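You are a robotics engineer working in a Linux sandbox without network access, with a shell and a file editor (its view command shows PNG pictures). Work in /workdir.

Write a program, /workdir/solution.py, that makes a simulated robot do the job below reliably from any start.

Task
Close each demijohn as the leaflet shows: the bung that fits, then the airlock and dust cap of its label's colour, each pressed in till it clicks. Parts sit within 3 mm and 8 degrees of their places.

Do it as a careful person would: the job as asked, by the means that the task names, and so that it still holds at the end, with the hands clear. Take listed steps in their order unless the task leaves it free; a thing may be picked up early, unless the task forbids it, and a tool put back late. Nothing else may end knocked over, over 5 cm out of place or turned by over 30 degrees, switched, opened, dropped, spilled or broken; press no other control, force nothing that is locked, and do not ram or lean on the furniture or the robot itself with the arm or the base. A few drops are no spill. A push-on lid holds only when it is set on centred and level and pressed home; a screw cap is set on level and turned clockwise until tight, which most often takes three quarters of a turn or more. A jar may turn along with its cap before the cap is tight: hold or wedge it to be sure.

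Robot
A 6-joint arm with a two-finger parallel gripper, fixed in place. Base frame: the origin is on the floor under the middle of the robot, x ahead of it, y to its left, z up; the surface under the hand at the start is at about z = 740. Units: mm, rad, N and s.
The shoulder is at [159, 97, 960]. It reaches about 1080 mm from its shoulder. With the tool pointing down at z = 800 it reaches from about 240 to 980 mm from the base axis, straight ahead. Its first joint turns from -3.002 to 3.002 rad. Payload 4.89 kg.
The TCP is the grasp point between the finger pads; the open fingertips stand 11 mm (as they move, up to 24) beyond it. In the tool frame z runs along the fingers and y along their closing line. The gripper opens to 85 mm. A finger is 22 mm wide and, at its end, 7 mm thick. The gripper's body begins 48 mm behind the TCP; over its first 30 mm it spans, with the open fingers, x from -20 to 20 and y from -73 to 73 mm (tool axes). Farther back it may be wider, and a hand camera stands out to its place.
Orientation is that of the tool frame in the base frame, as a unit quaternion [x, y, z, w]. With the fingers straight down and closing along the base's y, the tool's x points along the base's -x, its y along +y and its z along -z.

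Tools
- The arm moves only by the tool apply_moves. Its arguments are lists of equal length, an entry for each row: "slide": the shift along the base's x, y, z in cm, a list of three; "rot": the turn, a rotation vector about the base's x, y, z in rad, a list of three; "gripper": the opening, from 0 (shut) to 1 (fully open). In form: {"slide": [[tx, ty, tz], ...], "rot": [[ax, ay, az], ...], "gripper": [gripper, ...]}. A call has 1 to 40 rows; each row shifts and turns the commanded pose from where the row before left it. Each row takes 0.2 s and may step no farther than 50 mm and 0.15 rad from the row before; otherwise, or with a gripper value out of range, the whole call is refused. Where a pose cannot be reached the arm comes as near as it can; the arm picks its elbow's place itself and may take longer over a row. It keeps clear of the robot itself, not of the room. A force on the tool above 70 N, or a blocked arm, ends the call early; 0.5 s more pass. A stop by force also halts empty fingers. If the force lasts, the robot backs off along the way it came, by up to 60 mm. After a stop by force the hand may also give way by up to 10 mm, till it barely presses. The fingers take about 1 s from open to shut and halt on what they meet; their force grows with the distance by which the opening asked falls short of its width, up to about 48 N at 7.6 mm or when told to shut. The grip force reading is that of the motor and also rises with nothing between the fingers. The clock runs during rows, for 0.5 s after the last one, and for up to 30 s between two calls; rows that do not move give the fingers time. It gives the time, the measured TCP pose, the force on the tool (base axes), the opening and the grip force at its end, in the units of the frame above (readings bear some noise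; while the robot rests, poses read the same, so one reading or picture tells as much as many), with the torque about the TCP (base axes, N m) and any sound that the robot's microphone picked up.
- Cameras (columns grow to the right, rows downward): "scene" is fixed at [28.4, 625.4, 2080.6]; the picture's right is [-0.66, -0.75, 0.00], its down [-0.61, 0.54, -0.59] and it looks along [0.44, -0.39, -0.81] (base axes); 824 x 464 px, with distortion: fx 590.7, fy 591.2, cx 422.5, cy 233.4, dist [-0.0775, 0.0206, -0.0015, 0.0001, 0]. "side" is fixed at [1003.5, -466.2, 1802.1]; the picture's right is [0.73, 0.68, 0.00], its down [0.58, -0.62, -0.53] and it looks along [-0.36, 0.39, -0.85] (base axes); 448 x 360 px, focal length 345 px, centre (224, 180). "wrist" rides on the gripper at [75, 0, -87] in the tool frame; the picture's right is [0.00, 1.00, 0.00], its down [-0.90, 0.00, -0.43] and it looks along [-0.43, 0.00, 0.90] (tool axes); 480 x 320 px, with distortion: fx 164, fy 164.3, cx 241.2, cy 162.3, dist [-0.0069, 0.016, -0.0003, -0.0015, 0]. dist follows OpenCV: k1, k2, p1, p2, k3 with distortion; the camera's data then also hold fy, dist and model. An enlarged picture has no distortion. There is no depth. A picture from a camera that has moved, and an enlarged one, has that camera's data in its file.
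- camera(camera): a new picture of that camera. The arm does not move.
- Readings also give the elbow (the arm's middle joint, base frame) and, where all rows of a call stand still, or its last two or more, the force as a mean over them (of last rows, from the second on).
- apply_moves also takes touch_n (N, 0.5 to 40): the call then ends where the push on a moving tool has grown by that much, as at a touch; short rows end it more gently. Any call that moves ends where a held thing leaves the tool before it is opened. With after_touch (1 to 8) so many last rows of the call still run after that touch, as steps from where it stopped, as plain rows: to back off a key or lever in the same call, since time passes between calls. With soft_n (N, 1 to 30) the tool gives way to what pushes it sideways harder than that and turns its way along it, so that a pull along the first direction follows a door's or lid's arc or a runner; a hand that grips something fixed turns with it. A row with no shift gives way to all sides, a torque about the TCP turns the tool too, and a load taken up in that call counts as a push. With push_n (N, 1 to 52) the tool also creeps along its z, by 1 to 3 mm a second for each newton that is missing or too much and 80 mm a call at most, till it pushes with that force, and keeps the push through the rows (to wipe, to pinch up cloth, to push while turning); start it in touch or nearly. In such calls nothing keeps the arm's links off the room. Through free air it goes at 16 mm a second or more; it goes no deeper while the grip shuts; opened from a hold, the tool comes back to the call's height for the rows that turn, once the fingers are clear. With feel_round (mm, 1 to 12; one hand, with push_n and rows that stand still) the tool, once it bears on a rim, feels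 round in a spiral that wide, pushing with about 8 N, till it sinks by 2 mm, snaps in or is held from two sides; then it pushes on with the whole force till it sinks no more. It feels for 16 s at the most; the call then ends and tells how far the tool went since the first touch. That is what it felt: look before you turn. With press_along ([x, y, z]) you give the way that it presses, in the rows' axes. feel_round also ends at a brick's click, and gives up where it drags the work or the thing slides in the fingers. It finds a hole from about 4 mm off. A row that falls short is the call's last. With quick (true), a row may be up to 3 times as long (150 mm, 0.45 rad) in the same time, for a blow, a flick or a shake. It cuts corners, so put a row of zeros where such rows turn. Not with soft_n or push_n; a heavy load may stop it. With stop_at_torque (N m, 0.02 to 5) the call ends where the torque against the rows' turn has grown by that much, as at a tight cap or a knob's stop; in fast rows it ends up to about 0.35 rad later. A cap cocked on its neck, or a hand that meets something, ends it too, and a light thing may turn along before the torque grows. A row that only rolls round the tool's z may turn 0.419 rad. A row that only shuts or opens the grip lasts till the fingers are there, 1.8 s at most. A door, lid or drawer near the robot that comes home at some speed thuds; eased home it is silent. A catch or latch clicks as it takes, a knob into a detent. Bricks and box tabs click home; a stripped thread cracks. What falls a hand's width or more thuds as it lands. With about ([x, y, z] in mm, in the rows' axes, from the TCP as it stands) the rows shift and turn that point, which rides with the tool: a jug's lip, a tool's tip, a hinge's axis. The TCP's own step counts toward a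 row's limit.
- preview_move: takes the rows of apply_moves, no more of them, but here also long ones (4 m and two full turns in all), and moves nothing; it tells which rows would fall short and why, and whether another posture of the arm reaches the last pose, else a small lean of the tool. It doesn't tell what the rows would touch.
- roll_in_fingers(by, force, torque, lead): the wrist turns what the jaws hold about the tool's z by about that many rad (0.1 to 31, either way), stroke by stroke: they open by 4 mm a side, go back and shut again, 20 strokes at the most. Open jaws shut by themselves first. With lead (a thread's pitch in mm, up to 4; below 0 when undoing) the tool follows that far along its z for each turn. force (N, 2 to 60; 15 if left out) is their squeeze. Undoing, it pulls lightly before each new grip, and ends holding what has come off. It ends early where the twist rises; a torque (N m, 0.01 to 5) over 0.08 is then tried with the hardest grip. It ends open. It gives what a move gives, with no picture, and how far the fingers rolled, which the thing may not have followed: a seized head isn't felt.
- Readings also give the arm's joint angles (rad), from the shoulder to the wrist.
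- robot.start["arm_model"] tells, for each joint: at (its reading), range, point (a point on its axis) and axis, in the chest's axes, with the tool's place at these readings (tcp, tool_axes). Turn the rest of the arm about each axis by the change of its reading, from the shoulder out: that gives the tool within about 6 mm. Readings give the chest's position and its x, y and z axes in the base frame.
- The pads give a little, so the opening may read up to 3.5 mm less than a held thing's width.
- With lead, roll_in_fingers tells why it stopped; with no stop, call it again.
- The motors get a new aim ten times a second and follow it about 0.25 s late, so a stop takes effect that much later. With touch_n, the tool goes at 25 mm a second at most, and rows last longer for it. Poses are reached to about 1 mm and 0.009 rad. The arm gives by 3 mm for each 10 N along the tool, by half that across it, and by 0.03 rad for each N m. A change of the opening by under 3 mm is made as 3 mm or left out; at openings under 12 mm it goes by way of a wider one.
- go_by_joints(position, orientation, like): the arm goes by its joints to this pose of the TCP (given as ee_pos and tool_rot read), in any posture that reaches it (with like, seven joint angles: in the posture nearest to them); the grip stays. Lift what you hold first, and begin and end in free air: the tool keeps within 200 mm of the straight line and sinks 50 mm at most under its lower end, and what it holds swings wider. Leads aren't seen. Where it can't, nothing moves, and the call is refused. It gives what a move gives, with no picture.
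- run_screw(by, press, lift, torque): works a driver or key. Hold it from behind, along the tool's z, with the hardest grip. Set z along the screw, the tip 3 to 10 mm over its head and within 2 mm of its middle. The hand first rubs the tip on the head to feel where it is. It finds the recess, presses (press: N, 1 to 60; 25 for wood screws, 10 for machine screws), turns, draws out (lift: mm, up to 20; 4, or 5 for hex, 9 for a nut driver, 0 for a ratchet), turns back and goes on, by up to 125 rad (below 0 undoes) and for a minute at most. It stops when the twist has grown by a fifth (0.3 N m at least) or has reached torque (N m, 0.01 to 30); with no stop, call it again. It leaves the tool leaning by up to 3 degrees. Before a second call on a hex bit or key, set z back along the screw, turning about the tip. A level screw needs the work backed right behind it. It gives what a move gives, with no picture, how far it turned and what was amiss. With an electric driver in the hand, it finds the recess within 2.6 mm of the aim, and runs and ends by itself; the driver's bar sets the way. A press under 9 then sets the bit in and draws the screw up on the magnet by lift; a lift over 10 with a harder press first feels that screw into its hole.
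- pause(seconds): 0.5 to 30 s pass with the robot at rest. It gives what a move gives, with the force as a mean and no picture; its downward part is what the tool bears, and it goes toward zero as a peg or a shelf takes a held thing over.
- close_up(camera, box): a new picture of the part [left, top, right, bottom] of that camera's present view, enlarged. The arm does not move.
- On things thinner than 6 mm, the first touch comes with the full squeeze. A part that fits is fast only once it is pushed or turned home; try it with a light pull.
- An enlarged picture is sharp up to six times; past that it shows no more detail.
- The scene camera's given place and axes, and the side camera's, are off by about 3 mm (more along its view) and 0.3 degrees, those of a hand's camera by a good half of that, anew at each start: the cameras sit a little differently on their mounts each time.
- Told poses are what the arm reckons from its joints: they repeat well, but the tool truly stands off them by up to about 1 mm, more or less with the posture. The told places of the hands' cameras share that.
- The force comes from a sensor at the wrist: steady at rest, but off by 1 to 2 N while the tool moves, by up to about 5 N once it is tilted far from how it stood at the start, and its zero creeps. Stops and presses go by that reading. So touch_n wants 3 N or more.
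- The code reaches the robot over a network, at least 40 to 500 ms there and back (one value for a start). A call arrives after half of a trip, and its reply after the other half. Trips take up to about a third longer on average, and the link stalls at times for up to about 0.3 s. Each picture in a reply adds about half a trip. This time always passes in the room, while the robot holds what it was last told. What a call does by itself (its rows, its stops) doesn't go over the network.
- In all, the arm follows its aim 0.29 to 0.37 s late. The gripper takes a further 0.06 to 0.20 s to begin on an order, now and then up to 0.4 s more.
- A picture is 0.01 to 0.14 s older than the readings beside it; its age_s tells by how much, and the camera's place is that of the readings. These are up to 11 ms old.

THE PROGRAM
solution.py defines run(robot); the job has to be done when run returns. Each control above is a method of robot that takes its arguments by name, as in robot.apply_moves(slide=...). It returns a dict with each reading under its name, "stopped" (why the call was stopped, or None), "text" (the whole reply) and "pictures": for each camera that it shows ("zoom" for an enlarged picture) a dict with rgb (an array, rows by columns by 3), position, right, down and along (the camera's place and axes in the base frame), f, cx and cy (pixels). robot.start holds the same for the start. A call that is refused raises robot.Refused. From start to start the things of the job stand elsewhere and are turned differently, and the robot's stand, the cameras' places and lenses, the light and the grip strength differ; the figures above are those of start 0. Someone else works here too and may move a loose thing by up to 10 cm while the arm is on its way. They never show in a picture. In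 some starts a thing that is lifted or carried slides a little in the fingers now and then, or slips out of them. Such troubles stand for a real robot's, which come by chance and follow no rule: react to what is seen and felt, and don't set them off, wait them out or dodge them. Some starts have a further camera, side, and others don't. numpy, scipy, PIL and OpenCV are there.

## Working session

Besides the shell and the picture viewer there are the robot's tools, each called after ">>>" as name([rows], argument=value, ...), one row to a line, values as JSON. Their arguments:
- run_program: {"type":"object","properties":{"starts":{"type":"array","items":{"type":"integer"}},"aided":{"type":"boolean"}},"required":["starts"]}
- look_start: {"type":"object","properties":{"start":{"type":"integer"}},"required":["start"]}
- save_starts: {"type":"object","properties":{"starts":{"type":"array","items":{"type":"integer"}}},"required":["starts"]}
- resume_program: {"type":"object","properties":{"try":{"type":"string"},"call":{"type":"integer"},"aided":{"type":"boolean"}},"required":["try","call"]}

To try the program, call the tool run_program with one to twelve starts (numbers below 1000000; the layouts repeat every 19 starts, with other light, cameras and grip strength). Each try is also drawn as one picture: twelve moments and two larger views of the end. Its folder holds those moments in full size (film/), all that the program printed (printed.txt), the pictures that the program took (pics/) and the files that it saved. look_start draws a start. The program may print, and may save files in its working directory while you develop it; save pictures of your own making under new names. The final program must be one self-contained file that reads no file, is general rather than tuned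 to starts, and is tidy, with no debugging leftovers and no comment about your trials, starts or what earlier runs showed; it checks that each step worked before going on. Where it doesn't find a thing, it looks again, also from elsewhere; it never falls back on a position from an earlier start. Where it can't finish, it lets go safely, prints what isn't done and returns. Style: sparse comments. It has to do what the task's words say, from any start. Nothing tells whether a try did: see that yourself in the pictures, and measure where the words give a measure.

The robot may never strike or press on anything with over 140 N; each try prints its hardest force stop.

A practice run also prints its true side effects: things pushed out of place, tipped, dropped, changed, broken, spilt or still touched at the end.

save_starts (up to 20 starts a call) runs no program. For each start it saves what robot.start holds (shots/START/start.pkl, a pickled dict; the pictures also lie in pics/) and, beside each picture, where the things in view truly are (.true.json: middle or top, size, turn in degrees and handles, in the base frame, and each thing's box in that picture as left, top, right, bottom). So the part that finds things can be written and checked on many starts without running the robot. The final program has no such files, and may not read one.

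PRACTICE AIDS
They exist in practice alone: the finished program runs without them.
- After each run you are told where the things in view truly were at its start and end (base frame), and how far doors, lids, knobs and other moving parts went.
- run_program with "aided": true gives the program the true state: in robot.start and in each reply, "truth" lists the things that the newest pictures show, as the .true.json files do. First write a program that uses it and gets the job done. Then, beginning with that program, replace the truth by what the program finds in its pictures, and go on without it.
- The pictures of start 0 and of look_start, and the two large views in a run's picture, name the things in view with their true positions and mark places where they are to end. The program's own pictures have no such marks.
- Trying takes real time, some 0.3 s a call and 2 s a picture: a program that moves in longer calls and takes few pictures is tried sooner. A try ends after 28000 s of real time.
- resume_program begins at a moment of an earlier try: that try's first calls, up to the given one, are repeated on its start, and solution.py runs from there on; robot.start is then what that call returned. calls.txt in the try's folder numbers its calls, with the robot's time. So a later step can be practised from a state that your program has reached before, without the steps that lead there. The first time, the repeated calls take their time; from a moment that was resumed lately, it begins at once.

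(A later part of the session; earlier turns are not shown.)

```bash
cd /workdir; md5sum solution.py runs/031_start264/solution.py; python3 dev/lint.py; echo "slips: $(cat runs/031_*/printed.txt | grep -c 'left the tool') in $(grep -l 'left the tool' runs/031_*/printed.txt | wc -l) tries"; echo "missed grasps: $(cat runs/031_*/printed.txt | grep -c 'did not get hold')"; grep -l "all three" runs/031_*/printed.txt | wc -l; grep -nE "\bopen\(|pickle|truth|TODO|self\.log" solution.py; head -14 solution.py
```

```text
077a1cdf2a7b1861679794d229974bac  solution.py
077a1cdf2a7b1861679794d229974bac  runs/031_start264/solution.py
unused []
slips: 11 in 7 tries
missed grasps: 1
12
"""Close three demijohns: first the bungs, then the airlocks, then the dust caps.

Lengths are in mm. Every part is a solid of revolution; its pose is its middle and its axis,
which points from the end that goes in first to the top.
"""
import contextlib
import itertools
from dataclasses import dataclass, field

import cv2
import numpy as np
from scipy import ndimage
from scipy.spatial.transform import Rotation
```

View /workdir/runs/031_start250/film.png

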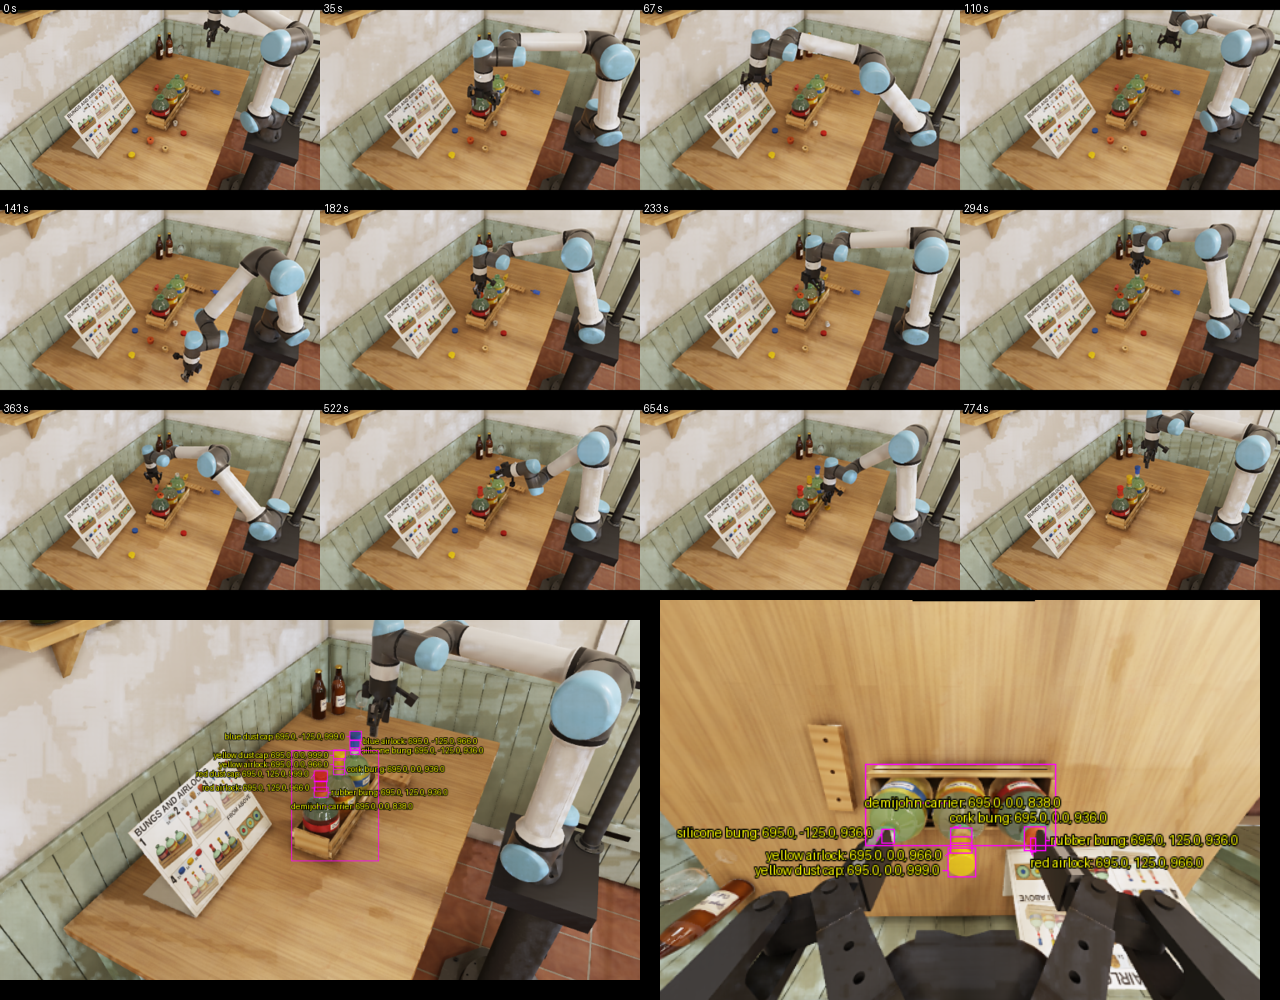

